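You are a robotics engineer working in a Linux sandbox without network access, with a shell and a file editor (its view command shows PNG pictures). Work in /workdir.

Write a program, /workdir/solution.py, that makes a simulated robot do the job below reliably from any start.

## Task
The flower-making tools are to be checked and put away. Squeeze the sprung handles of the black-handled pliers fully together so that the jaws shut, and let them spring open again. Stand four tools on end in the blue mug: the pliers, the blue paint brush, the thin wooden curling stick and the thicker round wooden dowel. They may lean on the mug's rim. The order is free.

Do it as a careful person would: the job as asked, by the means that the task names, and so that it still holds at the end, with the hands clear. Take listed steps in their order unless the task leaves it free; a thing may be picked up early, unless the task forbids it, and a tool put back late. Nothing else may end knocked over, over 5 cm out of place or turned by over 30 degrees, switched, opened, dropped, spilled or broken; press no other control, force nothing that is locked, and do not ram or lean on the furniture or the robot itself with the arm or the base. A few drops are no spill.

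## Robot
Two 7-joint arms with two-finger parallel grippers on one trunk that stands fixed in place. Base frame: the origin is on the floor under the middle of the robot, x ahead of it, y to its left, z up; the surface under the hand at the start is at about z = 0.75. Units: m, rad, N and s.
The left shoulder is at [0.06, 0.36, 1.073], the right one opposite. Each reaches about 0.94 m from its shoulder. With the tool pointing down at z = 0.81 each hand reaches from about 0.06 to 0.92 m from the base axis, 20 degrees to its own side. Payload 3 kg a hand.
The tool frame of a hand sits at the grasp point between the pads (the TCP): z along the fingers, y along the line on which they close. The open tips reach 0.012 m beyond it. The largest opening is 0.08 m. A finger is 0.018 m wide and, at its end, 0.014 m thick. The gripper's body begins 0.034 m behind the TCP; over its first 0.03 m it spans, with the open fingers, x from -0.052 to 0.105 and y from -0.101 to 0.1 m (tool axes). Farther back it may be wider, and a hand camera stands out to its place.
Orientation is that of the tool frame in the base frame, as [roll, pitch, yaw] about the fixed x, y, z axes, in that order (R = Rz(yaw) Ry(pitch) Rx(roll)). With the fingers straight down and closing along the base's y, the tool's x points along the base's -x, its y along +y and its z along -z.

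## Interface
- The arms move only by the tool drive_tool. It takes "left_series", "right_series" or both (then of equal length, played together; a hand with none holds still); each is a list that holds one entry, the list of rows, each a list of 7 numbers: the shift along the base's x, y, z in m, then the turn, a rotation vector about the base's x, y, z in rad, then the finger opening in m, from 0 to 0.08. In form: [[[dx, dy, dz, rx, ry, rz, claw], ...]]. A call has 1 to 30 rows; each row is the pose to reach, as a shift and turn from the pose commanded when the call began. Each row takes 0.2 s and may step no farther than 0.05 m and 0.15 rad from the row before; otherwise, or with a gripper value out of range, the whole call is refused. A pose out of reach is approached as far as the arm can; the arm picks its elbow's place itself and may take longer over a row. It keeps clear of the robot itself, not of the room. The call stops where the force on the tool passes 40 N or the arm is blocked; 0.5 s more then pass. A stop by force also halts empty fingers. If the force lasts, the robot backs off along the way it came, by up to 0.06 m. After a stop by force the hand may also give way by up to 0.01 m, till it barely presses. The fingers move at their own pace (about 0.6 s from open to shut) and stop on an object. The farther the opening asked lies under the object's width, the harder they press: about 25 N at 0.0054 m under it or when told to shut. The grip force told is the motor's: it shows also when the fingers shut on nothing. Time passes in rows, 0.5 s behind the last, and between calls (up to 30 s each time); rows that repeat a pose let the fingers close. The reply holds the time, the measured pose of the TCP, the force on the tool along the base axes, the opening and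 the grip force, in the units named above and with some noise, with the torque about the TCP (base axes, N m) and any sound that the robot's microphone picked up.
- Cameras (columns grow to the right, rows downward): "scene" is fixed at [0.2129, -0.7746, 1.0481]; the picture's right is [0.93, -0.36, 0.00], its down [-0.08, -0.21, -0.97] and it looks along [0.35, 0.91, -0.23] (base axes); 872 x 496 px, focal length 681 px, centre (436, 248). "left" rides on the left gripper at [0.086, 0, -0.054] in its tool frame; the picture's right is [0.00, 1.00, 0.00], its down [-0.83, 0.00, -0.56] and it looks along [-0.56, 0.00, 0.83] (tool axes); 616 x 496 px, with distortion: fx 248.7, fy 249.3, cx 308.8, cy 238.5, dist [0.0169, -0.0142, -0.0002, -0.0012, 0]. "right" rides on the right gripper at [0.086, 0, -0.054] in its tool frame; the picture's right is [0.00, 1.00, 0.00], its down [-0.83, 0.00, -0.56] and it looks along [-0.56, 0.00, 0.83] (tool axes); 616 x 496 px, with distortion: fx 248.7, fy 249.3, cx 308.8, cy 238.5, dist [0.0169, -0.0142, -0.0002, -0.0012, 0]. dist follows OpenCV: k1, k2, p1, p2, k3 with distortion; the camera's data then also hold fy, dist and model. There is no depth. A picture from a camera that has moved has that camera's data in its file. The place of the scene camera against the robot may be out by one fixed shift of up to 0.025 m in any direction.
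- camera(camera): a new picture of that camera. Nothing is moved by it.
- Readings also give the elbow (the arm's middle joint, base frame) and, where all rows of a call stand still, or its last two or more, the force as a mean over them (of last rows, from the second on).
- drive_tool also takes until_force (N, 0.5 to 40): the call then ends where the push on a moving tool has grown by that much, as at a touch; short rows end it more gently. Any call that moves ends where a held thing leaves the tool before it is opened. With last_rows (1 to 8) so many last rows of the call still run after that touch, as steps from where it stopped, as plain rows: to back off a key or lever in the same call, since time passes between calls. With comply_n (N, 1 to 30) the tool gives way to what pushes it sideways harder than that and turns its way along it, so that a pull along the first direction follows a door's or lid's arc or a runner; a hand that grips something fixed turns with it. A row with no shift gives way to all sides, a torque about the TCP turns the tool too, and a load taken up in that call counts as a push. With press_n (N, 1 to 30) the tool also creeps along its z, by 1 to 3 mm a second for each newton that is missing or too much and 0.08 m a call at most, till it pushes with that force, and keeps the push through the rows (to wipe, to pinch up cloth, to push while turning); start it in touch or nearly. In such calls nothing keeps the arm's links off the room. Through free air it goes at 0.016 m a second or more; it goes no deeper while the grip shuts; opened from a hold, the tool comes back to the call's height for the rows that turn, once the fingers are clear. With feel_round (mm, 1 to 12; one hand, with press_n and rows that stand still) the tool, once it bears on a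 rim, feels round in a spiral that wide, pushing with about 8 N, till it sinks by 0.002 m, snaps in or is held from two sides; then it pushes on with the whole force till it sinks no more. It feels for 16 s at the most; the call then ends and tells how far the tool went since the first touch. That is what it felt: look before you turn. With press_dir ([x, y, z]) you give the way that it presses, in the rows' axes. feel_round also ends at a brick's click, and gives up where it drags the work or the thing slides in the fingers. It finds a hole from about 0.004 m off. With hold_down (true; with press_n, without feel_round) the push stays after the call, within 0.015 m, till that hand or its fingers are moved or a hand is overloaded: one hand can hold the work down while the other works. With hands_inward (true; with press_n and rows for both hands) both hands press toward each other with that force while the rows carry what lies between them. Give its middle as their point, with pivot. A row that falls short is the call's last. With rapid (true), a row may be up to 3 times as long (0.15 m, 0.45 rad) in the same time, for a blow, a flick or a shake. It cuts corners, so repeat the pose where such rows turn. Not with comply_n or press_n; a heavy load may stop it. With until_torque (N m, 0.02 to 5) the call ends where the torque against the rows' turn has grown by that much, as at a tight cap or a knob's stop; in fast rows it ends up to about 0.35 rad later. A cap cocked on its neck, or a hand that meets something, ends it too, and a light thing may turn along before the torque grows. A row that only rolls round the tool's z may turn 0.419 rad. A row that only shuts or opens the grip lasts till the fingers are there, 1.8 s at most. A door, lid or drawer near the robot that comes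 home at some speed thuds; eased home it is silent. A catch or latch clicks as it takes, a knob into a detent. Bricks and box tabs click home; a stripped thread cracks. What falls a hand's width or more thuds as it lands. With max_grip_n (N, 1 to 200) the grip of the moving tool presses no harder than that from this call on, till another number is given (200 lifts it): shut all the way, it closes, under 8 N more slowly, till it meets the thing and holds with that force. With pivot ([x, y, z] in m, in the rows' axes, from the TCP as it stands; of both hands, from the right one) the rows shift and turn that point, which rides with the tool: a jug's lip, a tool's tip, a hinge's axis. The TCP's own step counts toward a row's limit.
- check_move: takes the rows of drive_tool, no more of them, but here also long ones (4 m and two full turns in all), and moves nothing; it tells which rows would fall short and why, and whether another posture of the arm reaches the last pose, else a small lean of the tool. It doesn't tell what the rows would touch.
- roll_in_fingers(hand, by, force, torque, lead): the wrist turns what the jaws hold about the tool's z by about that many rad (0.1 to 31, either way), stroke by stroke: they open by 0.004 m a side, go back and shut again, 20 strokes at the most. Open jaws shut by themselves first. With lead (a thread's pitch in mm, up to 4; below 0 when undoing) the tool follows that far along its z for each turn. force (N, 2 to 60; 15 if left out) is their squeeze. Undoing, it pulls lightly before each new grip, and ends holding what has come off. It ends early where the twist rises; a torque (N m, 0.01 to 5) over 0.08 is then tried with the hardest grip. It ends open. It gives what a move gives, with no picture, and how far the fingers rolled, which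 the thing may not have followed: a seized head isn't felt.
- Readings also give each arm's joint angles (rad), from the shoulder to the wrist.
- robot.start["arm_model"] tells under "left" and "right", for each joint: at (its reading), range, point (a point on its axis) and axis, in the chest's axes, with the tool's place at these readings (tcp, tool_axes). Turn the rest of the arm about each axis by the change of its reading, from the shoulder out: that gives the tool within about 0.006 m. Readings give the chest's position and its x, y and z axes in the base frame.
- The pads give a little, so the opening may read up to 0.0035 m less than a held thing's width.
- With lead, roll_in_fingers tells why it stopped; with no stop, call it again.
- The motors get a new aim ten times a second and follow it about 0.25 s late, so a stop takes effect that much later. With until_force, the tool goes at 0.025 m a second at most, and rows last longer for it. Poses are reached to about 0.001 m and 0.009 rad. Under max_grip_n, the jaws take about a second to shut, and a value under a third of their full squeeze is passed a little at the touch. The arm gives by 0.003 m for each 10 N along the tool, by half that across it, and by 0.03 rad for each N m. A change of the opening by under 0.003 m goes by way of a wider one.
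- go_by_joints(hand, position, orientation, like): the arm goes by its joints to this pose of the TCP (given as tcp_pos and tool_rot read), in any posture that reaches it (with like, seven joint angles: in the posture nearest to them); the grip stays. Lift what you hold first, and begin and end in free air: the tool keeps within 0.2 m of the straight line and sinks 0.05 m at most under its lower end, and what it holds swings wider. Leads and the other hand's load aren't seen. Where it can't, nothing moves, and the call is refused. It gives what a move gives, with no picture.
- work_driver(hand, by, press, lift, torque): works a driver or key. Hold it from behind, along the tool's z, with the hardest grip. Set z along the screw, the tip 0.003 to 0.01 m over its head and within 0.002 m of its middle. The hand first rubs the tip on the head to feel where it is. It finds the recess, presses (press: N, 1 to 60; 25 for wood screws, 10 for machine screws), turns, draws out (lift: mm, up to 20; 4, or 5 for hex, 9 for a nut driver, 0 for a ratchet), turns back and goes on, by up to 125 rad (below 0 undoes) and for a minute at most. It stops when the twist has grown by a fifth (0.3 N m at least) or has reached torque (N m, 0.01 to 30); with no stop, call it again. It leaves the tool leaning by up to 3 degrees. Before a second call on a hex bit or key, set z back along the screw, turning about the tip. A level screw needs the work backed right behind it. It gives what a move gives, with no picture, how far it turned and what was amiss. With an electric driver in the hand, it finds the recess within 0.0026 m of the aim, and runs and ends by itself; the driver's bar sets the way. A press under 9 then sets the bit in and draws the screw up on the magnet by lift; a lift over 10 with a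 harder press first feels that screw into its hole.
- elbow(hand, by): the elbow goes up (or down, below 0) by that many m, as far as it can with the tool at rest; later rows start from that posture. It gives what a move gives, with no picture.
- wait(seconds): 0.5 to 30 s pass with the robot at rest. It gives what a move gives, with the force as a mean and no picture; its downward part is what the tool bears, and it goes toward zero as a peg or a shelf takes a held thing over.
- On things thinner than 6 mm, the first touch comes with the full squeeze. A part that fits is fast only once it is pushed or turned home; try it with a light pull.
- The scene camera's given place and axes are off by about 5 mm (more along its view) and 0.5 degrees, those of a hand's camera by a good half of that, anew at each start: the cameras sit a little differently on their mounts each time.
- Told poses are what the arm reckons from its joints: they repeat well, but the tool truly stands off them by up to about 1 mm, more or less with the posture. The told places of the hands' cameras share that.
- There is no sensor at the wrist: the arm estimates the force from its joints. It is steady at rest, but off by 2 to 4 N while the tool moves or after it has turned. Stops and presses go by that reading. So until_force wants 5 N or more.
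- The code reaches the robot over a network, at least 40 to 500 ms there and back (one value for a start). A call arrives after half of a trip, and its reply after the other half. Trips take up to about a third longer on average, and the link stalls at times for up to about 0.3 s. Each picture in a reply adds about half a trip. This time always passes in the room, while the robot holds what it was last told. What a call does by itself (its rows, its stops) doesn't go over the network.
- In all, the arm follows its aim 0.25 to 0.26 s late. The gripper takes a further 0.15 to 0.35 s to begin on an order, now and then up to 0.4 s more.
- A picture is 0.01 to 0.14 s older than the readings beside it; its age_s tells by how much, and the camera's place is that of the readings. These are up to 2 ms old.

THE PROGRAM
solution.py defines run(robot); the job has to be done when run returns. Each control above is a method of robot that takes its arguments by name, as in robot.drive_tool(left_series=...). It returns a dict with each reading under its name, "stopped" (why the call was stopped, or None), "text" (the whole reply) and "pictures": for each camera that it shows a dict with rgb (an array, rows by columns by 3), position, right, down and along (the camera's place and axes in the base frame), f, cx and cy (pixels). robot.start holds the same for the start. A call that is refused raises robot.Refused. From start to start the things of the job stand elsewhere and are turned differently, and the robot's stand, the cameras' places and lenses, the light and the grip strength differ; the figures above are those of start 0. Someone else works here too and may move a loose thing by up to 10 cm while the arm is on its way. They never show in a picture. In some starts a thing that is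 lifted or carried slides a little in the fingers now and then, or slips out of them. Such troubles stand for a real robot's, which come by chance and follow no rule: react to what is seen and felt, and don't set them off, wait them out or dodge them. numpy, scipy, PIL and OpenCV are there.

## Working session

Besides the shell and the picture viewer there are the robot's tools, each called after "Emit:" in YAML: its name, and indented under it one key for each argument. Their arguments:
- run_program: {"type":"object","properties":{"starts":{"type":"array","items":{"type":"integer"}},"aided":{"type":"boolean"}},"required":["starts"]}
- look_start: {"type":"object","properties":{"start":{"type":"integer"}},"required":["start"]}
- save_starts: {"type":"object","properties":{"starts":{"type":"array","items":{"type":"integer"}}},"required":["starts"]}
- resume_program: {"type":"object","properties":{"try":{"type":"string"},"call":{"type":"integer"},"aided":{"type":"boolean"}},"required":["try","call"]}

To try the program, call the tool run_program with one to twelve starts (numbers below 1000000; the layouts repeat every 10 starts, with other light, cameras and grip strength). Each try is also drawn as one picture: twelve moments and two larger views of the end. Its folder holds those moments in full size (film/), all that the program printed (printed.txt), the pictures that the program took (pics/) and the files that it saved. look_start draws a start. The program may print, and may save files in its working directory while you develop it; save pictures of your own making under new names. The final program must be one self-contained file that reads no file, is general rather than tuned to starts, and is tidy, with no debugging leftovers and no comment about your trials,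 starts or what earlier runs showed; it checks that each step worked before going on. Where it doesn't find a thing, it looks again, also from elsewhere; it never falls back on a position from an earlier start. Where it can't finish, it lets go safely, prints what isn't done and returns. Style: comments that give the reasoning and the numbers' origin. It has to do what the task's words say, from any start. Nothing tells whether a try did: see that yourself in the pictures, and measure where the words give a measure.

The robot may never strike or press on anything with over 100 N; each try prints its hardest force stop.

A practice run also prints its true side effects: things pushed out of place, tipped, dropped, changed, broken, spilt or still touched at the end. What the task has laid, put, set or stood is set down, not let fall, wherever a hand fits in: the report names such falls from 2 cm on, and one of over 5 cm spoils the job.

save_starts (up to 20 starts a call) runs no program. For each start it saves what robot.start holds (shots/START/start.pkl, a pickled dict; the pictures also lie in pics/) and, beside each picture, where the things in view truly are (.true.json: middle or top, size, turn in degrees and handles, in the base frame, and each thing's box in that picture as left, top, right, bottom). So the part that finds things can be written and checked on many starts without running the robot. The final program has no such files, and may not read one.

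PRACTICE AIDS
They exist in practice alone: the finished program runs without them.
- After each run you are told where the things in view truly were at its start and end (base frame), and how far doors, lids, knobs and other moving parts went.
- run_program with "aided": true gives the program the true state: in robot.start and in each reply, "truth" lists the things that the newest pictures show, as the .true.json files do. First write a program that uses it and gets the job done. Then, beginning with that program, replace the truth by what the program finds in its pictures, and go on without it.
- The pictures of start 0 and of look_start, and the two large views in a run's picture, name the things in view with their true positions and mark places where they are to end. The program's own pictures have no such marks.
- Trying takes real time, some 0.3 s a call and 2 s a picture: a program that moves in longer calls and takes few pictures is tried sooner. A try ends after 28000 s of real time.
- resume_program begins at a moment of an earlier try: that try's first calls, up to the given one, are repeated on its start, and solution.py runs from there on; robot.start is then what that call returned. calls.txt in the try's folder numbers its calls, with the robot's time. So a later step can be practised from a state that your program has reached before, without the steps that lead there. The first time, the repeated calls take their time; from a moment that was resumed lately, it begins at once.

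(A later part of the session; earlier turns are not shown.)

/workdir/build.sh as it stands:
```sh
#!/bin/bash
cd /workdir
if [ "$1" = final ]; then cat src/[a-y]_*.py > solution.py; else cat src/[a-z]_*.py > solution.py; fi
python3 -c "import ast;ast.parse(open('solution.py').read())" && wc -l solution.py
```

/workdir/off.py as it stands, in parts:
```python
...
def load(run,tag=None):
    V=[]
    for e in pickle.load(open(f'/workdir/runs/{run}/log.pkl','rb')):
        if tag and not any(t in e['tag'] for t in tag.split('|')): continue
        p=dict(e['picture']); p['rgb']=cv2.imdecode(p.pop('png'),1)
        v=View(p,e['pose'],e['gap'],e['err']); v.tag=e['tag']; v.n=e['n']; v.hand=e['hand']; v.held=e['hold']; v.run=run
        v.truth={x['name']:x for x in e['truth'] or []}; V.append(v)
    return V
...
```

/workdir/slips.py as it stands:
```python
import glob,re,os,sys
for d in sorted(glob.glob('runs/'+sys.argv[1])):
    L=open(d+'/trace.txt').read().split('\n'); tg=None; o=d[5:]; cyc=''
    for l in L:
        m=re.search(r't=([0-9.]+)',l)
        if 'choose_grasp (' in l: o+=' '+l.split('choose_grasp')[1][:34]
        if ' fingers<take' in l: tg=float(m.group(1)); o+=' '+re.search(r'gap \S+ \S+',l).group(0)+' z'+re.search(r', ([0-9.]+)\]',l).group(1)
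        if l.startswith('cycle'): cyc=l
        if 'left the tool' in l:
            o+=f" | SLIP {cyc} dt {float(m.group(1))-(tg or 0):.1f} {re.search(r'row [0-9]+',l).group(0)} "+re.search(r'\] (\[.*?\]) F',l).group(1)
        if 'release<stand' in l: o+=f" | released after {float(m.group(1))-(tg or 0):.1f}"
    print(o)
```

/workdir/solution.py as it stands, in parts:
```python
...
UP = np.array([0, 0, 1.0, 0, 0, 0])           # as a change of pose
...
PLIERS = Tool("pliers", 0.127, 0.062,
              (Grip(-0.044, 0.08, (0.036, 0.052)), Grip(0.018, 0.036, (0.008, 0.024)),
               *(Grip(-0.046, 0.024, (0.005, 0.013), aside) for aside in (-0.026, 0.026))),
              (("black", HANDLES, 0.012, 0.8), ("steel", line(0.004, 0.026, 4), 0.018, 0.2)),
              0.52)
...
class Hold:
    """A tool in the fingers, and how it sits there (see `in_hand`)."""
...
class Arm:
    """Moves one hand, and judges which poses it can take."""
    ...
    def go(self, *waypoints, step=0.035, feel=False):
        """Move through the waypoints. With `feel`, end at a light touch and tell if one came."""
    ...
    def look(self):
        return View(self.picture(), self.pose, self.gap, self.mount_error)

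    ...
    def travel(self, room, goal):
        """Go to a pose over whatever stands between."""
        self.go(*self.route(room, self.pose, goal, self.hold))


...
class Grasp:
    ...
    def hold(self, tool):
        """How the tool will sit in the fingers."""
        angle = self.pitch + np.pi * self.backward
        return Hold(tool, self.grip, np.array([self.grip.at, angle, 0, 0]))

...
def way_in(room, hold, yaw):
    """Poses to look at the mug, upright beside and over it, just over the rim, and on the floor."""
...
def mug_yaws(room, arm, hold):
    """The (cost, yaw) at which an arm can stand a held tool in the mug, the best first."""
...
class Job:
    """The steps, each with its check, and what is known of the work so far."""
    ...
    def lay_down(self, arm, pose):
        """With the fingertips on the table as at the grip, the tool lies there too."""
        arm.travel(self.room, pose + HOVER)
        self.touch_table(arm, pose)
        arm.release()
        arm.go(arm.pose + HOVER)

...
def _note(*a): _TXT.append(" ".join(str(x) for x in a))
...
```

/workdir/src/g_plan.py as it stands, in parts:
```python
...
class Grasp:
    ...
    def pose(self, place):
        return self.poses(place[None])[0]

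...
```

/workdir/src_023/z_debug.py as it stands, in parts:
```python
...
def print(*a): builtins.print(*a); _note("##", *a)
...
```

Emit:
run_program:
  starts: [32,140,706,928,18,3]
  aided: true

```text
start 32: the program ran to its end; ended at 78 s after 57 calls; force stops 0; side effects: none; picture: runs/026_start32/film.png
truly, at the start (base frame, m): pliers handle middle [0.517, 0.126, 0.754], turned to -0.0 degrees (shut 0.0, open 14.0); black-handled pliers middle [0.491, 0.129, 0.755], turned 106.0 degrees; spare mug top [0.688, -0.205, 0.757], turned -90.0 degrees; blue paint brush middle [0.521, 0.349, 0.754], turned -174.0 degrees; wooden curling stick middle [0.608, 0.14, 0.754], turned -51.0 degrees; long wooden dowel middle [0.52, -0.435, 0.755], turned 149.0 degrees; blue mug middle [0.688, -0.223, 0.797], turned -90.0 degrees; glue nozzle cap middle [0.825, -0.266, 0.862], turned -105.0 degrees; number 3 glue bottle middle [0.825, -0.266, 0.796], turned -105.0 degrees; lilac crepe paper swatch middle [0.804, -0.199, 0.75], its own corners [[0.838, -0.181, 0.75], [0.776, -0.18, 0.75], [0.773, -0.214, 0.75], [0.829, -0.223, 0.75]], 100% lying open; blue bottle vase middle [0.73, -0.5, 0.823], turned -180.0 degrees; pale pink crepe paper scrap middle [0.795, -0.155, 0.751], its own corners [[0.823, -0.148, 0.75], [0.788, -0.13, 0.75], [0.762, -0.163, 0.75], [0.807, -0.179, 0.75]], 100% lying open; black wax crayon middle [0.749, -0.075, 0.757], turned 13.0 degrees; grey backing card middle [0.74, 0.35, 0.75], turned 174.0 degrees; warm grey pastel stick middle [0.912, -0.258, 0.778], turned 178.0 degrees; white pastel stick middle [0.913, -0.307, 0.778], turned 179.0 degrees
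truly, at the end (base frame, m): pliers handle middle [0.606, -0.399, 0.759], turned to 0.9 degrees (shut 0.0, open 14.0); black-handled pliers middle [0.626, -0.415, 0.76], turned -105.0 degrees; spare mug top [0.688, -0.205, 0.757], turned -90.0 degrees; blue paint brush middle [0.521, 0.349, 0.754], turned -174.0 degrees; wooden curling stick middle [0.608, 0.14, 0.754], turned -51.0 degrees; long wooden dowel middle [0.52, -0.435, 0.755], turned 149.0 degrees; blue mug middle [0.688, -0.223, 0.797], turned -90.0 degrees; glue nozzle cap middle [0.825, -0.266, 0.862], turned -105.0 degrees; crimper crank middle [0.559, -0.765, 0.893], turned to 0.0 degrees (shut 0.0, open 360.0); black wax crayon middle [0.749, -0.075, 0.757], turned 13.0 degrees; number 3 glue bottle middle [0.825, -0.266, 0.796], turned -105.0 degrees; pale pink crepe paper scrap middle [0.795, -0.155, 0.751], its own corners [[0.823, -0.148, 0.75], [0.788, -0.13, 0.75], [0.762, -0.163, 0.75], [0.807, -0.179, 0.75]], 100% lying open; lilac crepe paper swatch middle [0.804, -0.199, 0.75], its own corners [[0.838, -0.181, 0.75], [0.776, -0.18, 0.75], [0.773, -0.214, 0.75], [0.829, -0.223, 0.75]], 100% lying open; crimper rear roller middle [0.573, -0.795, 0.885], turned to 0.0 degrees (shut 0.0, open 360.0); purple pastel pan middle [0.83, -0.088, 0.756], turned -180.0 degrees; pale pink crepe paper scrap middle [0.781, 0.004, 0.752], its own corners [[0.801, 0.028, 0.752], [0.779, 0.048, 0.754], [0.755, -0.026, 0.75], [0.793, -0.032, 0.751]], 100% lying open
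truly, parts that move: pliers handle turns from 0 (shut) to 14 (open) degrees: -0 at the start, -0 to 14 on the way, 0.9 at the end; crimper crank turns from 0 (shut) to 360 (open) degrees: 0 at the start, 0 to 0 on the way, 0 at the end; crimper rear roller turns from 0 (shut) to 360 (open) degrees: 0 at the start, 0 to 0 on the way, 0 at the end
Putting away the pliers.
Trouble: stopped in row 7 (left hand): the held thing left the tool; the commanded pose is now the measured one

start 140: the program ran to its end; ended at 99 s after 57 calls; force stops 0; side effects: none; picture: runs/026_start140/film.png
truly, at the start (base frame, m): pliers handle middle [0.611, 0.247, 0.754], turned to -0.0 degrees (shut 0.0, open 14.0); black-handled pliers middle [0.59, 0.263, 0.755], turned 76.0 degrees; spare mug top [0.634, -0.104, 0.757], turned -100.0 degrees; blue paint brush middle [0.458, 0.16, 0.754], turned -109.0 degrees; wooden curling stick middle [0.477, 0.458, 0.754], turned 111.0 degrees; long wooden dowel middle [0.587, -0.306, 0.755], turned -1.0 degrees; blue mug middle [0.631, -0.122, 0.797], turned -100.0 degrees; glue nozzle cap middle [0.825, -0.266, 0.862], turned -105.0 degrees; black wax crayon middle [0.749, -0.075, 0.757], turned 13.0 degrees; number 3 glue bottle middle [0.825, -0.266, 0.796], turned -105.0 degrees; pale pink crepe paper scrap middle [0.795, -0.155, 0.751], its own corners [[0.823, -0.148, 0.75], [0.788, -0.13, 0.75], [0.762, -0.163, 0.75], [0.807, -0.179, 0.75]], 100% lying open; lilac crepe paper swatch middle [0.804, -0.199, 0.75], its own corners [[0.838, -0.181, 0.75], [0.776, -0.18, 0.75], [0.773, -0.214, 0.75], [0.829, -0.223, 0.75]], 100% lying open; purple pastel pan middle [0.83, -0.088, 0.756], turned -180.0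 degrees; pale pink crepe paper scrap middle [0.781, 0.004, 0.752], its own corners [[0.801, 0.028, 0.752], [0.779, 0.048, 0.754], [0.755, -0.026, 0.75], [0.793, -0.032, 0.751]], 100% lying open; bright blue pastel stick middle [0.917, -0.191, 0.778], turned 179.0 degrees; light green pastel stick middle [0.918, -0.175, 0.778], turned 179.0 degrees
truly, at the end (base frame, m): pliers handle middle [0.541, -0.217, 0.754], turned to -0.0 degrees (shut 0.0, open 14.0); black-handled pliers middle [0.525, -0.239, 0.755], turned 168.0 degrees; spare mug top [0.634, -0.104, 0.757], turned -100.0 degrees; blue paint brush middle [0.458, 0.16, 0.754], turned -109.0 degrees; wooden curling stick middle [0.477, 0.458, 0.754], turned 111.0 degrees; long wooden dowel middle [0.587, -0.306, 0.755], turned -1.0 degrees; blue mug middle [0.631, -0.122, 0.797], turned -100.0 degrees; black wax crayon middle [0.749, -0.075, 0.757], turned 13.0 degrees; crimper crank middle [0.559, -0.765, 0.893], turned to 0.0 degrees (shut 0.0, open 360.0); pale pink crepe paper scrap middle [0.795, -0.155, 0.751], its own corners [[0.823, -0.148, 0.75], [0.788, -0.13, 0.75], [0.762, -0.163, 0.75], [0.807, -0.179, 0.75]], 100% lying open; glue nozzle cap middle [0.825, -0.266, 0.862], turned -105.0 degrees; pale pink crepe paper scrap middle [0.781, 0.004, 0.752], its own corners [[0.801, 0.028, 0.752], [0.779, 0.048, 0.754], [0.755, -0.026, 0.75], [0.793, -0.032, 0.751]], 100% lying open; lilac crepe paper swatch middle [0.804, -0.199, 0.75], its own corners [[0.838, -0.181, 0.75], [0.776, -0.18, 0.75], [0.773, -0.214, 0.75], [0.829, -0.223, 0.75]], 100% lying open; purple pastel pan middle [0.83, -0.088, 0.756], turned -180.0 degrees; number 3 glue bottle middle [0.825, -0.266, 0.796], turned -105.0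 degrees; plywood table sign middle [0.863, 0.068, 0.835], turned 83.0 degrees
truly, parts that move: pliers handle turns from 0 (shut) to 14 (open) degrees: -0 at the start, -0 to 14 on the way, -0 at the end; crimper crank turns from 0 (shut) to 360 (open) degrees: 0 at the start, 0 to 0 on the way, 0 at the end; crimper rear roller turns from 0 (shut) to 360 (open) degrees: 0 at the start, 0 to 0 on the way, 0 at the end
Putting away the pliers.
Trouble: it slipped out of the fingers

start 706: the program ran to its end; ended at 103 s after 60 calls; force stops 0; side effects: none; picture: runs/026_start706/film.png
truly, at the start (base frame, m): pliers handle middle [0.597, 0.229, 0.754], turned to -0.0 degrees (shut 0.0, open 14.0); black-handled pliers middle [0.602, 0.203, 0.755], turned -145.0 degrees; spare mug top [0.617, 0.076, 0.757], turned -94.0 degrees; blue paint brush middle [0.487, -0.019, 0.754], turned 42.0 degrees; wooden curling stick middle [0.415, 0.269, 0.754], turned -95.0 degrees; long wooden dowel middle [0.641, -0.359, 0.755], turned 105.0 degrees; glue nozzle cap middle [0.825, -0.216, 0.862], turned -105.0 degrees; black wax crayon middle [0.749, -0.025, 0.757], turned 13.0 degrees; blue mug middle [0.616, 0.058, 0.797], turned -94.0 degrees; number 3 glue bottle middle [0.825, -0.216, 0.796], turned -105.0 degrees; pale pink crepe paper scrap middle [0.795, -0.105, 0.751], its own corners [[0.823, -0.098, 0.75], [0.788, -0.08, 0.75], [0.762, -0.113, 0.75], [0.807, -0.129, 0.75]], 100% lying open; lilac crepe paper swatch middle [0.804, -0.149, 0.75], its own corners [[0.838, -0.131, 0.75], [0.776, -0.13, 0.75], [0.773, -0.164, 0.75], [0.829, -0.173, 0.75]], 100% lying open; purple pastel pan middle [0.83, -0.038, 0.756], turned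 -180.0 degrees; pale pink crepe paper scrap middle [0.781, 0.054, 0.752], its own corners [[0.801, 0.078, 0.752], [0.779, 0.098, 0.754], [0.755, 0.024, 0.75], [0.793, 0.018, 0.751]], 100% lying open; grey backing card middle [0.74, 0.4, 0.75], turned 174.0 degrees; bright blue pastel stick middle [0.917, -0.141, 0.778], turned 179.0 degrees
truly, at the end (base frame, m): pliers handle middle [0.49, 0.012, 0.756], turned to -0.0 degrees (shut 0.0, open 14.0); black-handled pliers middle [0.516, 0.015, 0.76], turned 74.0 degrees; spare mug top [0.617, 0.076, 0.757], turned -94.0 degrees; blue paint brush middle [0.482, -0.028, 0.755], turned 40.0 degrees; wooden curling stick middle [0.415, 0.269, 0.754], turned -95.0 degrees; long wooden dowel middle [0.641, -0.359, 0.755], turned 105.0 degrees; blue mug middle [0.616, 0.058, 0.797], turned -94.0 degrees; crimper crank middle [0.559, -0.715, 0.893], turned to 0.0 degrees (shut 0.0, open 360.0); black wax crayon middle [0.749, -0.025, 0.757], turned 13.0 degrees; masking tape middle [0.75, 0.23, 0.762], turned -180.0 degrees; pale pink crepe paper scrap middle [0.781, 0.054, 0.752], its own corners [[0.801, 0.078, 0.752], [0.779, 0.098, 0.754], [0.755, 0.024, 0.75], [0.793, 0.018, 0.751]], 100% lying open; pale pink crepe paper scrap middle [0.815, 0.138, 0.753], its own corners [[0.838, 0.146, 0.75], [0.807, 0.171, 0.753], [0.793, 0.129, 0.762], [0.822, 0.106, 0.75]], 100% lying open; plywood table sign middle [0.863, 0.118, 0.835], turned 83.0 degrees; purple pastel pan middle [0.83, -0.038, 0.756], turned -180.0 degrees; black crepe paper piece middle [0.845, 0.207, 0.751], its own corners [[0.872, 0.218, 0.755], [0.832, 0.229, 0.751], [0.819, 0.198, 0.755], [0.856, 0.182, 0.751]], 100% lying open; pale pink crepe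 paper scrap middle [0.795, -0.105, 0.751], its own corners [[0.823, -0.098, 0.75], [0.788, -0.08, 0.75], [0.762, -0.113, 0.75], [0.807, -0.129, 0.75]], 100% lying open
truly, parts that move: pliers handle turns from 0 (shut) to 14 (open) degrees: -0 at the start, -0 to 14 on the way, -0 at the end; crimper crank turns from 0 (shut) to 360 (open) degrees: 0 at the start, 0 to 0 on the way, 0 at the end; crimper rear roller turns from 0 (shut) to 360 (open) degrees: 0 at the start, 0 to 0 on the way, 0 at the end
Putting away the pliers.
Trouble: it slipped out of the fingers

start 928: the program ran to its end; ended at 145 s after 84 calls; force stops 0; side effects: none; picture: runs/026_start928/film.png
truly, at the start (base frame, m): pliers handle middle [0.566, -0.186, 0.754], turned to -0.0 degrees (shut 0.0, open 14.0); black-handled pliers middle [0.539, -0.185, 0.755], turned 113.0 degrees; spare mug top [0.696, -0.036, 0.757], turned 27.0 degrees; blue paint brush middle [0.639, 0.131, 0.754], turned -95.0 degrees; wooden curling stick middle [0.539, 0.242, 0.754], turned 131.0 degrees; long wooden dowel middle [0.706, -0.303, 0.755], turned -163.0 degrees; grey backing card middle [0.79, 0.3, 0.75], turned 174.0 degrees; masking tape middle [0.8, 0.13, 0.762], turned 180.0 degrees; blue mug middle [0.712, -0.028, 0.797], turned 27.0 degrees; glue nozzle cap middle [0.875, -0.317, 0.862], turned -105.0 degrees; black crepe paper piece middle [0.895, 0.106, 0.751], its own corners [[0.922, 0.118, 0.755], [0.882, 0.129, 0.751], [0.869, 0.097, 0.755], [0.906, 0.082, 0.751]], 100% lying open; glue nozzle cap middle [0.98, 0.172, 0.862], turned 172.0 degrees; blue bottle vase middle [0.78, -0.55, 0.823], turned 180.0 degrees; pale pink crepe paper scrap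 middle [0.865, 0.038, 0.753], its own corners [[0.888, 0.046, 0.75], [0.857, 0.071, 0.753], [0.843, 0.029, 0.762], [0.872, 0.006, 0.75]], 100% lying open; number 3 glue bottle middle [0.875, -0.317, 0.796], turned -105.0 degrees; plywood table sign middle [0.913, 0.018, 0.835], turned 83.0 degrees
truly, at the end (base frame, m): pliers handle middle [0.683, -0.02, 0.829], turned to -0.0 degrees (shut 0.0, open 14.0); black-handled pliers middle [0.707, -0.025, 0.818], turned -106.0 degrees; spare mug top [0.696, -0.036, 0.757], turned 27.0 degrees; blue paint brush middle [0.639, 0.131, 0.754], turned -95.0 degrees; wooden curling stick middle [0.539, 0.242, 0.754], turned 131.0 degrees; long wooden dowel middle [0.706, -0.303, 0.755], turned -163.0 degrees; crimper crank middle [0.609, -0.815, 0.893], turned to 0.0 degrees (shut 0.0, open 360.0); blue bottle vase middle [0.78, -0.55, 0.823], turned 180.0 degrees
truly, parts that move: pliers handle turns from 0 (shut) to 14 (open) degrees: -0 at the start, -0 to 14 on the way, -0 at the end; crimper crank turns from 0 (shut) to 360 (open) degrees: 0 at the start, 0 to 0 on the way, 0 at the end; crimper rear roller turns from 0 (shut) to 360 (open) degrees: 0 at the start, 0 to 0 on the way, 0 at the end
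Putting away the pliers.

start 18: the program ran to its end; ended at 105 s after 64 calls; force stops 0; side effects: none; picture: runs/026_start18/film.png
truly, at the start (base frame, m): pliers handle middle [0.566, -0.186, 0.754], turned to -0.0 degrees (shut 0.0, open 14.0); black-handled pliers middle [0.539, -0.185, 0.755], turned 113.0 degrees; spare mug top [0.696, -0.036, 0.757], turned 27.0 degrees; blue paint brush middle [0.639, 0.131, 0.754], turned -95.0 degrees; wooden curling stick middle [0.539, 0.242, 0.754], turned 131.0 degrees; long wooden dowel middle [0.706, -0.303, 0.755], turned -163.0 degrees; glue nozzle cap middle [0.875, -0.317, 0.862], turned -105.0 degrees; grey backing card middle [0.79, 0.3, 0.75], turned 174.0 degrees; masking tape middle [0.8, 0.13, 0.762], turned 180.0 degrees; number 3 glue bottle middle [0.875, -0.317, 0.796], turned -105.0 degrees; blue mug middle [0.712, -0.028, 0.797], turned 27.0 degrees; black wax crayon middle [0.799, -0.126, 0.757], turned 13.0 degrees; pale pink crepe paper scrap middle [0.845, -0.205, 0.751], its own corners [[0.873, -0.198, 0.75], [0.838, -0.181, 0.75], [0.812, -0.214, 0.75], [0.857, -0.229, 0.75]], 100% lying open; lilac crepe paper swatch middle [0.854, -0.25, 0.75], its own corners [[0.887, -0.231, 0.75], [0.826, -0.231, 0.75], [0.823, -0.264, 0.75], [0.879, -0.273, 0.75]], 100% lying open; blue bottle vase middle [0.78, -0.55, 0.823], turned 180.0 degrees; purple pastel pan middle [0.88, -0.138, 0.756], turned 180.0 degrees
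truly, at the end (base frame, m): pliers handle middle [0.577, -0.079, 0.755], turned to -0.0 degrees (shut 0.0, open 14.0); black-handled pliers middle [0.551, -0.086, 0.755], turned -98.0 degrees; spare mug top [0.696, -0.036, 0.757], turned 27.0 degrees; blue paint brush middle [0.639, 0.131, 0.754], turned -95.0 degrees; wooden curling stick middle [0.539, 0.242, 0.754], turned 131.0 degrees; long wooden dowel middle [0.706, -0.303, 0.755], turned -163.0 degrees; blue mug middle [0.712, -0.028, 0.797], turned 27.0 degrees; black wax crayon middle [0.799, -0.126, 0.757], turned 13.0 degrees; pale pink crepe paper scrap middle [0.831, -0.046, 0.752], its own corners [[0.851, -0.023, 0.752], [0.829, -0.002, 0.754], [0.805, -0.076, 0.75], [0.843, -0.083, 0.751]], 100% lying open; pale pink crepe paper scrap middle [0.845, -0.205, 0.751], its own corners [[0.873, -0.198, 0.75], [0.838, -0.181, 0.75], [0.812, -0.214, 0.75], [0.857, -0.229, 0.75]], 100% lying open; purple pastel pan middle [0.88, -0.138, 0.756], turned 180.0 degrees; masking tape middle [0.8, 0.13, 0.762], turned 180.0 degrees; pale pink crepe paper scrap middle [0.865, 0.038, 0.753], its own corners [[0.888, 0.046, 0.75], [0.857, 0.071, 0.753], [0.843, 0.029, 0.762], [0.872, 0.006, 0.75]], 100% lying open; lilac crepe paper swatch middle [0.854, -0.25, 0.75], its own corners [[0.887, -0.231, 0.75], [0.826, -0.231, 0.75], [0.823, -0.264, 0.75], [0.879, -0.273, 0.75]], 100% lying open; plywood table sign middle [0.913, 0.018, 0.835], turned 83.0 degrees; glue nozzle cap middle [0.875, -0.317, 0.862], turned -105.0 degrees
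truly, parts that move: pliers handle turns from 0 (shut) to 14 (open) degrees: -0 at the start, -0 to 14 on the way, -0 at the end; crimper crank turns from 0 (shut) to 360 (open) degrees: 0 at the start, 0 to 0 on the way, 0 at the end; crimper rear roller turns from 0 (shut) to 360 (open) degrees: 0 at the start, 0 to 0 on the way, 0 at the end
Putting away the pliers.
Trouble: it slipped out of the fingers

start 3: the program ran to its end; ended at 93 s after 58 calls; force stops 0; side effects: none; picture: runs/026_start3/film.png
truly, at the start (base frame, m): pliers handle middle [0.412, -0.09, 0.754], turned to -0.0 degrees (shut 0.0, open 14.0); black-handled pliers middle [0.388, -0.079, 0.755], turned 88.0 degrees; spare mug top [0.63, -0.344, 0.757], turned -47.0 degrees; blue paint brush middle [0.419, 0.132, 0.754], turned 51.0 degrees; wooden curling stick middle [0.467, 0.305, 0.754], turned -7.0 degrees; long wooden dowel middle [0.494, -0.417, 0.755], turned 43.0 degrees; blue mug middle [0.642, -0.357, 0.797], turned -47.0 degrees; masking tape middle [0.7, 0.13, 0.762], turned 180.0 degrees; pale pink crepe paper scrap middle [0.731, -0.046, 0.752], its own corners [[0.751, -0.023, 0.752], [0.729, -0.002, 0.754], [0.705, -0.076, 0.75], [0.743, -0.083, 0.751]], 100% lying open; glue nozzle cap middle [0.775, -0.317, 0.862], turned -105.0 degrees; pale pink crepe paper scrap middle [0.765, 0.038, 0.753], its own corners [[0.788, 0.046, 0.75], [0.757, 0.071, 0.753], [0.743, 0.029, 0.762], [0.772, 0.006, 0.75]], 100% lying open; black wax crayon middle [0.699, -0.126, 0.757], turned 13.0 degrees; plywood table sign middle [0.813, 0.018, 0.835], turned 83.0 degrees; grey backing card middle [0.69, 0.3, 0.75], turned 174.0 degrees; number 3 glue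 bottle middle [0.775, -0.317, 0.796], turned -105.0 degrees; black crepe paper piece middle [0.795, 0.106, 0.751], its own corners [[0.822, 0.118, 0.755], [0.782, 0.129, 0.751], [0.769, 0.098, 0.755], [0.806, 0.082, 0.751]], 100% lying open
truly, at the end (base frame, m): pliers handle middle [0.521, -0.331, 0.756], turned to -0.0 degrees (shut 0.0, open 14.0); black-handled pliers middle [0.497, -0.342, 0.759], turned 139.0 degrees; spare mug top [0.63, -0.344, 0.757], turned -47.0 degrees; blue paint brush middle [0.419, 0.132, 0.754], turned 51.0 degrees; wooden curling stick middle [0.467, 0.305, 0.754], turned -7.0 degrees; long wooden dowel middle [0.492, -0.426, 0.755], turned 40.0 degrees; blue mug middle [0.642, -0.357, 0.797], turned -47.0 degrees; glue nozzle cap middle [0.775, -0.317, 0.862], turned -105.0 degrees; crimper crank middle [0.509, -0.815, 0.893], turned to 0.0 degrees (shut 0.0, open 360.0); number 3 glue bottle middle [0.775, -0.317, 0.796], turned -105.0 degrees; crimper rear roller middle [0.523, -0.845, 0.885], turned to 0.0 degrees (shut 0.0, open 360.0); blue bottle vase middle [0.68, -0.55, 0.823], turned 180.0 degrees; lilac crepe paper swatch middle [0.754, -0.25, 0.75], its own corners [[0.787, -0.231, 0.75], [0.726, -0.231, 0.75], [0.723, -0.264, 0.75], [0.779, -0.273, 0.75]], 100% lying open; pale pink crepe paper scrap middle [0.745, -0.205, 0.751], its own corners [[0.773, -0.198, 0.75], [0.738, -0.181, 0.75], [0.712, -0.214, 0.75], [0.757, -0.229, 0.75]], 100% lying open; black wax crayon middle [0.699, -0.126, 0.757], turned 13.0 degrees; purple pastel pan middle [0.78, -0.138, 0.756], turned 180.0 degrees
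truly, parts that move: pliers handle turns from 0 (shut) to 14 (open) degrees: -0 at the start, -0 to 14 on the way, -0 at the end; crimper crank turns from 0 (shut) to 360 (open) degrees: 0 at the start, 0 to 0 on the way, 0 at the end; crimper rear roller turns from 0 (shut) to 360 (open) degrees: 0 at the start, 0 to 0 on the way, 0 at the end
Putting away the pliers.
Trouble: it slipped out of the fingers
```

```bash
cd /workdir && python3 slips.py '026*'; grep -h "left the tool" runs/02[56]*/trace.txt | sed -E 's/ +/ /g' | cut -c1-330 | sed -E 's/; the commanded pose is now the measured one//; s/q \[[^]]*\]//'; python3 - <<'E'
import pickle,glob,numpy as np
from scipy.spatial.transform import Rotation
def rotation(pose): return Rotation.from_euler("ZXY", pose[..., [3, 5, 4]] + [0, 0, np.pi])
np.set_printoptions(suppress=True,precision=1,linewidth=200)
for d in ['runs/025_start5','runs/026_start928']:
    for l in pickle.load(open(d+'/log.pkl','rb')):
        if l['hold']:
            print(d,[rotation(l['pose']).inv().apply(np.array(t['centre'])-l['pose'][:3])*1000 for t in l['truth'] if 'plier' in t['name']])
E
```

```text
026_start140  ('left', -0.044, False, 20, 0, No gap 0.0449 12.3 z0.7662 | SLIP cycle 1 dt 14.7 row 11 [-99. -60.  -0.]
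026_start18  ('right', -0.044, False, 40, 0, N gap 0.045 12.1 z0.7659 | SLIP cycle 4 dt 34.3 row 9 [ 72. -17.   0.]
026_start3  ('left', -0.044, False, 30, 0, No gap 0.0452 10.3 z0.7658 | SLIP cycle 1 dt 16.4 row 10 [-51. -17.   0.]
61 go<_l<stand_in_mug<put_away left t=102.2 [0.5589, -0.0509, 0.9624] [-99. -33. -0.] F [0.9, 1.6, 0.7] gap 0.0 10.7  stopped in row 5 (left hand): the held thing left the tool thud, thud 
59 go<_l<stand_in_mug<put_away right t=91.8 [0.7015, -0.019, 0.966] [ 72. -42. 0.] F [-6.6, 0.1, -2.9] gap 0.0 17.1  stopped in row 9 (right hand): the held thing left the tool 
55 go<_l<stand_in_mug<put_away left t=78.4 [0.6124, -0.3763, 0.9712] [-50. -51. -0.] F [0.3, 2.9, -1.2] gap 0.0 28.0  stopped in row 10 (left hand): the held thing left the tool thud 
57 go<_l<stand_in_mug<put_away left t=74.9 [0.607, -0.2171, 0.9726] [-87. -45. 0.] F [2.1, -0.5, -0.6] gap 0.0 26.8  stopped in row 7 (left hand): the held thing left the tool 
61 go<_l<stand_in_mug<put_away left t=99.4 [0.6617, -0.0939, 0.9624] [-104. -29. 0.] F [-6.7, -2.7, 0.2] gap 0.0 16.7  stopped in row 11 (left hand): the held thing left the tool thud 
63 go<_l<stand_in_mug<put_away left t=108.2 [0.6104, 0.0576, 0.9703] [-88. -53. -1.] F [1.3, -3.2, -2.9] gap 0.0 21.9  stopped in row 11 (left hand): the held thing left the tool thud 
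60 go<_l<stand_in_mug<put_away right t=83.3 [0.6108, -0.076, 0.9629] [ 87. -32. -0.] F [-0.3, 0.4, -4.2] gap 0.0 35.0  stopped in row 5 (right hand): the held thing left the tool thud 
57 go<_l<stand_in_mug<put_away left t=98.5 [0.5956, -0.1153, 0.9704] [-99. -60. -0.] F [3.2, -2.2, -1.9] gap 0.0272 0.1  stopped in row 11 (left hand): the held thing left the tool thud, thud 
64 go<_l<stand_in_mug<put_away right t=105.1 [0.5873, -0.0968, 0.956] [ 72. -17. 0.] F [-4.4, -0.7, -3.8] gap 0.0317 0.0  stopped in row 9 (right hand): the held thing left the tool thud 
58 go<_l<stand_in_mug<put_away left t=93.1 [0.5085, -0.3279, 0.9556] [-51. -17. 0.] F [1.4, 1.0, 1.0] gap 0.0347 0.0  stopped in row 10 (left hand): the held thing left the tool thud 
57 go<_l<stand_in_mug<put_away left t=78.4 [0.6048, -0.2009, 0.9685] [-87. -43. 1.] F [0.2, 0.6, 0.3] gap 0.0361 0.0  stopped in row 7 (left hand): the held thing left the tool thud, thud 
## Trouble: stopped in row 7 (left hand): the held thing left the tool
60 go<_l<stand_in_mug<put_away left t=102.6 [0.5305, 0.1002, 0.9659] [-87. -37. -0.] F [1.3, -3.1, 0.7] gap 0.0332 0.1  stopped in row 9 (left hand): the held thing left the tool thud, thud 
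runs/025_start5 [array([20.7, 10.2, 25.2]), array([30.6, -7.6, 30.5])]
runs/025_start5 [array([20. ,  9.1, 26.1]), array([29.8, -8.5, 31.5])]
runs/025_start5 [array([20.5,  9.6, 26.2]), array([30.7, -9.2, 31.2])]
runs/026_start928 [array([20.5,  9.2, 25.6]), array([30.6, -8.2, 31. ])]
runs/026_start928 [array([16.9,  9.1, 29.8]), array([27.5, -9. , 35.8])]
runs/026_start928 [array([18.1,  9.9, 30. ]), array([27.2, -8.2, 36.5])]Traceback (most recent call last):
  File "/workdir/slips.py", line 10, in <module>
    o+=f" | SLIP {cyc} dt {float(m.group(1))-(tg or 0):.1f} {re.search(r'row [0-9]+',l).group(0)} "+re.search(r'\] (\[.*?\]) F',l).group(1)
                                 ^^^^^^^
AttributeError: 'NoneType' object has no attribute 'group'
```

```bash
cd /workdir && sed -i "s/if 'left the tool' in l:/if 'left the tool' in l and m:/" slips.py && cat > inj_deep.py <<'E'

_cg = choose_grasp
def choose_grasp(*a):
    g, p = _cg(*a); _S["pitch"] = g.pitch
    return replace(g, pitch=0.0), p
_S = {}
_fi = Arm.fingers
def fingers(arm, opening, sink=0): _fi(arm, opening, 0.0015 if opening == 0 else 0)
Arm.fingers = fingers
def _s(job, arm):
    h = Hold(PLIERS, arm.hold.grip, np.array([-0.044, _S["pitch"], 0, 0]))
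    yaw = mug_yaws(job.room, arm, h)[0][1]
    w = way_in(job.room, h, yaw) + 0.05 * UP
    arm.travel(job.room, w[0])
    for i in range(9):
        _note("cycle", i); arm.look()
        arm.go(*w[1:4], step=0.025); arm.go(*w[2::-1], step=0.025)
    print("held all the way"); job.lay_down(arm, job.taken_at)
    raise SystemError("stop")
Job.stand_in_mug = _s
_put = Job.put_away
def _p(job, tool, place):
    try: _put(job, tool, place)
    except Trouble as t: print("Trouble:", t)
    raise SystemError("stop")
Job.put_away = _p
traceback.format_exc = (lambda f: lambda: "" if "SystemError" in f() else f())(traceback.format_exc)
E
./build.sh; cat inj_deep.py >> solution.py
```

```text
1409 solution.py
```

Emit:
run_program:
  starts: [32,140,706,18,3]
  aided: true

```text
start 32: the program ran to its end; ended at 91 s after 65 calls; force stops 0; side effects: pliers was dropped, not set down; picture: runs/027_start32/film.png
truly, at the start (base frame, m): pliers handle middle [0.517, 0.126, 0.754], turned to -0.0 degrees (shut 0.0, open 14.0); black-handled pliers middle [0.491, 0.129, 0.755], turned 106.0 degrees; spare mug top [0.688, -0.205, 0.757], turned -90.0 degrees; blue paint brush middle [0.521, 0.349, 0.754], turned -174.0 degrees; wooden curling stick middle [0.608, 0.14, 0.754], turned -51.0 degrees; long wooden dowel middle [0.52, -0.435, 0.755], turned 149.0 degrees; blue mug middle [0.688, -0.223, 0.797], turned -90.0 degrees; glue nozzle cap middle [0.825, -0.266, 0.862], turned -105.0 degrees; number 3 glue bottle middle [0.825, -0.266, 0.796], turned -105.0 degrees; lilac crepe paper swatch middle [0.804, -0.199, 0.75], its own corners [[0.838, -0.181, 0.75], [0.776, -0.18, 0.75], [0.773, -0.214, 0.75], [0.829, -0.223, 0.75]], 100% lying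 open; blue bottle vase middle [0.73, -0.5, 0.823], turned -180.0 degrees; pale pink crepe paper scrap middle [0.795, -0.155, 0.751], its own corners [[0.823, -0.148, 0.75], [0.788, -0.13, 0.75], [0.762, -0.163, 0.75], [0.807, -0.179, 0.75]], 100% lying open; black wax crayon middle [0.749, -0.075, 0.757], turned 13.0 degrees; grey backing card middle [0.74, 0.35, 0.75], turned 174.0 degrees; warm grey pastel stick middle [0.912, -0.258, 0.778], turned 178.0 degrees; white pastel stick middle [0.913, -0.307, 0.778], turned 179.0 degrees
truly, at the end (base frame, m): pliers handle middle [0.585, -0.257, 0.755], turned to -0.0 degrees (shut 0.0, open 14.0); black-handled pliers middle [0.611, -0.25, 0.755], turned 82.0 degrees; spare mug top [0.688, -0.205, 0.757], turned -90.0 degrees; blue paint brush middle [0.521, 0.349, 0.754], turned -174.0 degrees; wooden curling stick middle [0.608, 0.14, 0.754], turned -51.0 degrees; long wooden dowel middle [0.52, -0.435, 0.755], turned 149.0 degrees; blue mug middle [0.688, -0.223, 0.797], turned -90.0 degrees; crimper crank middle [0.559, -0.765, 0.893], turned to 0.0 degrees (shut 0.0, open 360.0); glue nozzle cap middle [0.825, -0.266, 0.862], turned -105.0 degrees; crimper rear roller middle [0.573, -0.795, 0.885], turned to 0.0 degrees (shut 0.0, open 360.0); number 3 glue bottle middle [0.825, -0.266, 0.796], turned -105.0 degrees; black wax crayon middle [0.749, -0.075, 0.757], turned 13.0 degrees; pale pink crepe paper scrap middle [0.795, -0.155, 0.751], its own corners [[0.823, -0.148, 0.75], [0.788, -0.13, 0.75], [0.762, -0.163, 0.75], [0.807, -0.179, 0.75]], 100% lying open; lilac crepe paper swatch middle [0.804, -0.199, 0.75], its own corners [[0.838, -0.181, 0.75], [0.776, -0.18, 0.75], [0.773, -0.214, 0.75],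 [0.829, -0.223, 0.75]], 100% lying open; purple pastel pan middle [0.83, -0.088, 0.756], turned -180.0 degrees; blue bottle vase middle [0.73, -0.5, 0.823], turned -180.0 degrees
truly, parts that move: pliers handle turns from 0 (shut) to 14 (open) degrees: -0 at the start, -0 to 14 on the way, -0 at the end; crimper crank turns from 0 (shut) to 360 (open) degrees: 0 at the start, 0 to 0 on the way, 0 at the end; crimper rear roller turns from 0 (shut) to 360 (open) degrees: 0 at the start, 0 to 0 on the way, 0 at the end
Putting away the pliers.
Trouble: it slipped out of the fingers

start 140: the program ran to its end; ended at 65 s after 42 calls; force stops 1, the hardest at 40 N; side effects: pliers is still touched; pliers/arm is still touched; picture: runs/027_start140/film.png
truly, at the start (base frame, m): pliers handle middle [0.611, 0.247, 0.754], turned to -0.0 degrees (shut 0.0, open 14.0); black-handled pliers middle [0.59, 0.263, 0.755], turned 76.0 degrees; spare mug top [0.634, -0.104, 0.757], turned -100.0 degrees; blue paint brush middle [0.458, 0.16, 0.754], turned -109.0 degrees; wooden curling stick middle [0.477, 0.458, 0.754], turned 111.0 degrees; long wooden dowel middle [0.587, -0.306, 0.755], turned -1.0 degrees; blue mug middle [0.631, -0.122, 0.797], turned -100.0 degrees; glue nozzle cap middle [0.825, -0.266, 0.862], turned -105.0 degrees; black wax crayon middle [0.749, -0.075, 0.757], turned 13.0 degrees; number 3 glue bottle middle [0.825, -0.266, 0.796], turned -105.0 degrees; pale pink crepe paper scrap middle [0.795, -0.155, 0.751], its own corners [[0.823, -0.148, 0.75], [0.788, -0.13, 0.75], [0.762, -0.163, 0.75], [0.807, -0.179, 0.75]], 100% lying open; lilac crepe paper swatch middle [0.804, -0.199, 0.75], its own corners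 [[0.838, -0.181, 0.75], [0.776, -0.18, 0.75], [0.773, -0.214, 0.75], [0.829, -0.223, 0.75]], 100% lying open; purple pastel pan middle [0.83, -0.088, 0.756], turned -180.0 degrees; pale pink crepe paper scrap middle [0.781, 0.004, 0.752], its own corners [[0.801, 0.028, 0.752], [0.779, 0.048, 0.754], [0.755, -0.026, 0.75], [0.793, -0.032, 0.751]], 100% lying open; bright blue pastel stick middle [0.917, -0.191, 0.778], turned 179.0 degrees; light green pastel stick middle [0.918, -0.175, 0.778], turned 179.0 degrees
truly, at the end (base frame, m): pliers handle middle [0.609, 0.25, 0.754], turned to 14.0 degrees (shut 0.0, open 14.0); black-handled pliers middle [0.593, 0.265, 0.755], turned 85.0 degrees; spare mug top [0.634, -0.104, 0.757], turned -100.0 degrees; blue paint brush middle [0.458, 0.16, 0.754], turned -109.0 degrees; wooden curling stick middle [0.477, 0.458, 0.754], turned 111.0 degrees; long wooden dowel middle [0.587, -0.306, 0.755], turned -1.0 degrees; masking tape middle [0.75, 0.18, 0.762], turned -180.0 degrees; grey backing card middle [0.74, 0.35, 0.75], turned 174.0 degrees; pale pink crepe paper scrap middle [0.815, 0.088, 0.753], its own corners [[0.838, 0.096, 0.75], [0.807, 0.121, 0.753], [0.793, 0.079, 0.762], [0.822, 0.056, 0.75]], 100% lying open; black crepe paper piece middle [0.845, 0.157, 0.751], its own corners [[0.872, 0.168, 0.755], [0.832, 0.179, 0.751], [0.819, 0.148, 0.755], [0.856, 0.132, 0.751]], 100% lying open; crimper crank middle [0.559, -0.765, 0.893], turned to 0.0 degrees (shut 0.0, open 360.0); pale pink crepe paper scrap middle [0.781, 0.004, 0.752], its own corners [[0.801, 0.028, 0.752], [0.779, 0.048, 0.754], [0.755, -0.026, 0.75], [0.793, -0.032, 0.751]], 100% lying open; plywood table sign middle [0.863, 0.068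, 0.835], turned 83.0 degrees; black wax crayon middle [0.749, -0.075, 0.757], turned 13.0 degrees; number 1 glue bottle middle [0.93, 0.222, 0.796], turned 172.0 degrees; blue mug middle [0.631, -0.122, 0.797], turned -100.0 degrees
truly, parts that move: pliers handle turns from 0 (shut) to 14 (open) degrees: -0 at the start, -0 to 14 on the way, 14 at the end; crimper crank turns from 0 (shut) to 360 (open) degrees: 0 at the start, 0 to 0 on the way, 0 at the end; crimper rear roller turns from 0 (shut) to 360 (open) degrees: 0 at the start, 0 to 0 on the way, 0 at the end
Putting away the pliers.
Trouble: stopped in row 1 (left hand): the force on the tool passed its limit at 40 N (the readings are from after the stop); the commanded pose is now the measured one

start 706: the program ran to its end; ended at 101 s after 64 calls; force stops 0; side effects: pliers was dropped, not set down; picture: runs/027_start706/film.png
truly, at the start (base frame, m): pliers handle middle [0.597, 0.229, 0.754], turned to -0.0 degrees (shut 0.0, open 14.0); black-handled pliers middle [0.602, 0.203, 0.755], turned -145.0 degrees; spare mug top [0.617, 0.076, 0.757], turned -94.0 degrees; blue paint brush middle [0.487, -0.019, 0.754], turned 42.0 degrees; wooden curling stick middle [0.415, 0.269, 0.754], turned -95.0 degrees; long wooden dowel middle [0.641, -0.359, 0.755], turned 105.0 degrees; glue nozzle cap middle [0.825, -0.216, 0.862], turned -105.0 degrees; black wax crayon middle [0.749, -0.025, 0.757], turned 13.0 degrees; blue mug middle [0.616, 0.058, 0.797], turned -94.0 degrees; number 3 glue bottle middle [0.825, -0.216, 0.796], turned -105.0 degrees; pale pink crepe paper scrap middle [0.795, -0.105, 0.751], its own corners [[0.823, -0.098, 0.75], [0.788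, -0.08, 0.75], [0.762, -0.113, 0.75], [0.807, -0.129, 0.75]], 100% lying open; lilac crepe paper swatch middle [0.804, -0.149, 0.75], its own corners [[0.838, -0.131, 0.75], [0.776, -0.13, 0.75], [0.773, -0.164, 0.75], [0.829, -0.173, 0.75]], 100% lying open; purple pastel pan middle [0.83, -0.038, 0.756], turned -180.0 degrees; pale pink crepe paper scrap middle [0.781, 0.054, 0.752], its own corners [[0.801, 0.078, 0.752], [0.779, 0.098, 0.754], [0.755, 0.024, 0.75], [0.793, 0.018, 0.751]], 100% lying open; grey backing card middle [0.74, 0.4, 0.75], turned 174.0 degrees; bright blue pastel stick middle [0.917, -0.141, 0.778], turned 179.0 degrees
truly, at the end (base frame, m): pliers handle middle [0.546, 0.031, 0.755], turned to -0.0 degrees (shut 0.0, open 14.0); black-handled pliers middle [0.571, 0.04, 0.755], turned 86.0 degrees; spare mug top [0.617, 0.076, 0.757], turned -93.0 degrees; blue paint brush middle [0.59, 0.022, 0.827], turned -20.0 degrees; wooden curling stick middle [0.415, 0.269, 0.754], turned -95.0 degrees; long wooden dowel middle [0.641, -0.359, 0.755], turned 105.0 degrees; blue mug middle [0.616, 0.058, 0.797], turned -93.0 degrees; crimper crank middle [0.559, -0.715, 0.893], turned to 0.0 degrees (shut 0.0, open 360.0); crimper rear roller middle [0.573, -0.745, 0.885], turned to 0.0 degrees (shut 0.0, open 360.0); black wax crayon middle [0.749, -0.025, 0.757], turned 13.0 degrees; pale pink crepe paper scrap middle [0.781, 0.054, 0.752], its own corners [[0.801, 0.078, 0.752], [0.779, 0.098, 0.754], [0.755, 0.024, 0.75], [0.793, 0.018, 0.751]], 100% lying open; masking tape middle [0.75, 0.23, 0.762], turned -180.0 degrees; plywood table sign middle [0.863, 0.118, 0.835], turned 83.0 degrees; pale pink crepe paper scrap middle [0.815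, 0.138, 0.753], its own corners [[0.838, 0.146, 0.75], [0.807, 0.171, 0.753], [0.793, 0.129, 0.762], [0.822, 0.106, 0.75]], 100% lying open; purple pastel pan middle [0.83, -0.038, 0.756], turned -180.0 degrees; kraft card strip middle [0.69, -0.68, 0.75], turned -174.0 degrees
truly, parts that move: pliers handle turns from 0 (shut) to 14 (open) degrees: -0 at the start, -0 to 14 on the way, -0 at the end; crimper crank turns from 0 (shut) to 360 (open) degrees: 0 at the start, 0 to 0 on the way, 0 at the end; crimper rear roller turns from 0 (shut) to 360 (open) degrees: 0 at the start, 0 to 0 on the way, 0 at the end
Putting away the pliers.
Trouble: it slipped out of the fingers

start 18: the program ran to its end; ended at 56 s after 41 calls; force stops 1, the hardest at 40 N; side effects: pliers is still touched; pliers/arm is still touched; picture: runs/027_start18/film.png
truly, at the start (base frame, m): pliers handle middle [0.566, -0.186, 0.754], turned to -0.0 degrees (shut 0.0, open 14.0); black-handled pliers middle [0.539, -0.185, 0.755], turned 113.0 degrees; spare mug top [0.696, -0.036, 0.757], turned 27.0 degrees; blue paint brush middle [0.639, 0.131, 0.754], turned -95.0 degrees; wooden curling stick middle [0.539, 0.242, 0.754], turned 131.0 degrees; long wooden dowel middle [0.706, -0.303, 0.755], turned -163.0 degrees; glue nozzle cap middle [0.875, -0.317, 0.862], turned -105.0 degrees; grey backing card middle [0.79, 0.3, 0.75], turned 174.0 degrees; masking tape middle [0.8, 0.13, 0.762], turned 180.0 degrees; number 3 glue bottle middle [0.875, -0.317, 0.796], turned -105.0 degrees; blue mug middle [0.712, -0.028, 0.797], turned 27.0 degrees; black wax crayon middle [0.799, -0.126, 0.757], turned 13.0 degrees; pale pink crepe paper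 scrap middle [0.845, -0.205, 0.751], its own corners [[0.873, -0.198, 0.75], [0.838, -0.181, 0.75], [0.812, -0.214, 0.75], [0.857, -0.229, 0.75]], 100% lying open; lilac crepe paper swatch middle [0.854, -0.25, 0.75], its own corners [[0.887, -0.231, 0.75], [0.826, -0.231, 0.75], [0.823, -0.264, 0.75], [0.879, -0.273, 0.75]], 100% lying open; blue bottle vase middle [0.78, -0.55, 0.823], turned 180.0 degrees; purple pastel pan middle [0.88, -0.138, 0.756], turned 180.0 degrees
truly, at the end (base frame, m): pliers handle middle [0.563, -0.185, 0.754], turned to 5.4 degrees (shut 0.0, open 14.0); black-handled pliers middle [0.539, -0.184, 0.755], turned 115.0 degrees; blue paint brush middle [0.639, 0.131, 0.754], turned -95.0 degrees; wooden curling stick middle [0.539, 0.242, 0.754], turned 131.0 degrees; long wooden dowel middle [0.706, -0.303, 0.755], turned -163.0 degrees; blue mug middle [0.712, -0.028, 0.797], turned 27.0 degrees; black wax crayon middle [0.799, -0.126, 0.757], turned 13.0 degrees; pale pink crepe paper scrap middle [0.845, -0.205, 0.751], its own corners [[0.873, -0.198, 0.75], [0.838, -0.181, 0.75], [0.812, -0.214, 0.75], [0.857, -0.229, 0.75]], 100% lying open; lilac crepe paper swatch middle [0.854, -0.25, 0.75], its own corners [[0.887, -0.231, 0.75], [0.826, -0.231, 0.75], [0.823, -0.264, 0.75], [0.879, -0.273, 0.75]], 100% lying open; pale pink crepe paper scrap middle [0.831, -0.046, 0.752], its own corners [[0.851, -0.023, 0.752], [0.829, -0.002, 0.754], [0.805, -0.076, 0.75], [0.843, -0.083, 0.751]], 100% lying open; purple pastel pan middle [0.88, -0.138, 0.756], turned 180.0 degrees; number 3 glue bottle middle [0.875, -0.317, 0.796], turned -105.0 degrees; glue nozzle cap middle [0.875, -0.317, 0.862], turned -105.0 degrees; pale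 pink crepe paper scrap middle [0.865, 0.038, 0.753], its own corners [[0.888, 0.046, 0.75], [0.857, 0.071, 0.753], [0.843, 0.029, 0.762], [0.872, 0.006, 0.75]], 100% lying open; orange-stained sponge wedge middle [0.946, -0.119, 0.761]; blue bottle vase middle [0.78, -0.55, 0.823], turned 180.0 degrees
truly, parts that move: pliers handle turns from 0 (shut) to 14 (open) degrees: -0 at the start, -0 to 5.5 on the way, 5.4 at the end; crimper crank turns from 0 (shut) to 360 (open) degrees: 0 at the start, 0 to 0 on the way, 0 at the end; crimper rear roller turns from 0 (shut) to 360 (open) degrees: 0 at the start, 0 to 0 on the way, 0 at the end
Putting away the pliers.
Trouble: stopped in row 1 (right hand): the force on the tool passed its limit at 40 N (the readings are from after the stop); the commanded pose is now the measured one

start 3: the program ran to its end; ended at 58 s after 42 calls; force stops 1, the hardest at 40 N; side effects: none; picture: runs/027_start3/film.png
truly, at the start (base frame, m): pliers handle middle [0.412, -0.09, 0.754], turned to -0.0 degrees (shut 0.0, open 14.0); black-handled pliers middle [0.388, -0.079, 0.755], turned 88.0 degrees; spare mug top [0.63, -0.344, 0.757], turned -47.0 degrees; blue paint brush middle [0.419, 0.132, 0.754], turned 51.0 degrees; wooden curling stick middle [0.467, 0.305, 0.754], turned -7.0 degrees; long wooden dowel middle [0.494, -0.417, 0.755], turned 43.0 degrees; blue mug middle [0.642, -0.357, 0.797], turned -47.0 degrees; masking tape middle [0.7, 0.13, 0.762], turned 180.0 degrees; pale pink crepe paper scrap middle [0.731, -0.046, 0.752], its own corners [[0.751, -0.023, 0.752], [0.729, -0.002, 0.754], [0.705, -0.076, 0.75], [0.743, -0.083, 0.751]], 100% lying open; glue nozzle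 cap middle [0.775, -0.317, 0.862], turned -105.0 degrees; pale pink crepe paper scrap middle [0.765, 0.038, 0.753], its own corners [[0.788, 0.046, 0.75], [0.757, 0.071, 0.753], [0.743, 0.029, 0.762], [0.772, 0.006, 0.75]], 100% lying open; black wax crayon middle [0.699, -0.126, 0.757], turned 13.0 degrees; plywood table sign middle [0.813, 0.018, 0.835], turned 83.0 degrees; grey backing card middle [0.69, 0.3, 0.75], turned 174.0 degrees; number 3 glue bottle middle [0.775, -0.317, 0.796], turned -105.0 degrees; black crepe paper piece middle [0.795, 0.106, 0.751], its own corners [[0.822, 0.118, 0.755], [0.782, 0.129, 0.751], [0.769, 0.098, 0.755], [0.806, 0.082, 0.751]], 100% lying open
truly, at the end (base frame, m): pliers handle middle [0.412, -0.088, 0.754], turned to 0.5 degrees (shut 0.0, open 14.0); black-handled pliers middle [0.388, -0.078, 0.755], turned 90.0 degrees; spare mug top [0.63, -0.344, 0.757], turned -47.0 degrees; blue paint brush middle [0.419, 0.132, 0.754], turned 51.0 degrees; wooden curling stick middle [0.467, 0.305, 0.754], turned -7.0 degrees; long wooden dowel middle [0.494, -0.417, 0.755], turned 43.0 degrees; crimper crank middle [0.509, -0.815, 0.893], turned to 0.0 degrees (shut 0.0, open 360.0); black wax crayon middle [0.699, -0.126, 0.757], turned 13.0 degrees; crimper rear roller middle [0.523, -0.845, 0.885], turned to 0.0 degrees (shut 0.0, open 360.0); blue mug middle [0.642, -0.357, 0.797], turned -47.0 degrees; pale pink crepe paper scrap middle [0.731, -0.046, 0.752], its own corners [[0.751, -0.023, 0.752], [0.729, -0.002, 0.754], [0.705, -0.076, 0.75], [0.743, -0.083, 0.751]], 100% lying open; pale pink crepe paper scrap middle [0.745, -0.205, 0.751], its own corners [[0.773, -0.198, 0.75], [0.738, -0.181, 0.75], [0.712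, -0.214, 0.75], [0.757, -0.229, 0.75]], 100% lying open; blue bottle vase middle [0.68, -0.55, 0.823], turned 180.0 degrees; lilac crepe paper swatch middle [0.754, -0.25, 0.75], its own corners [[0.787, -0.231, 0.75], [0.726, -0.231, 0.75], [0.723, -0.264, 0.75], [0.779, -0.273, 0.75]], 100% lying open; purple pastel pan middle [0.78, -0.138, 0.756], turned 180.0 degrees; masking tape middle [0.7, 0.13, 0.762], turned 180.0 degrees
truly, parts that move: pliers handle turns from 0 (shut) to 14 (open) degrees: -0 at the start, -0 to 14 on the way, 0.5 at the end; crimper crank turns from 0 (shut) to 360 (open) degrees: 0 at the start, 0 to 0 on the way, 0 at the end; crimper rear roller turns from 0 (shut) to 360 (open) degrees: 0 at the start, 0 to 0 on the way, 0 at the end
Putting away the pliers.
Trouble: stopped in row 1 (left hand): the force on the tool passed its limit at 40 N (the readings are from after the stop); the commanded pose is now the measured one
```

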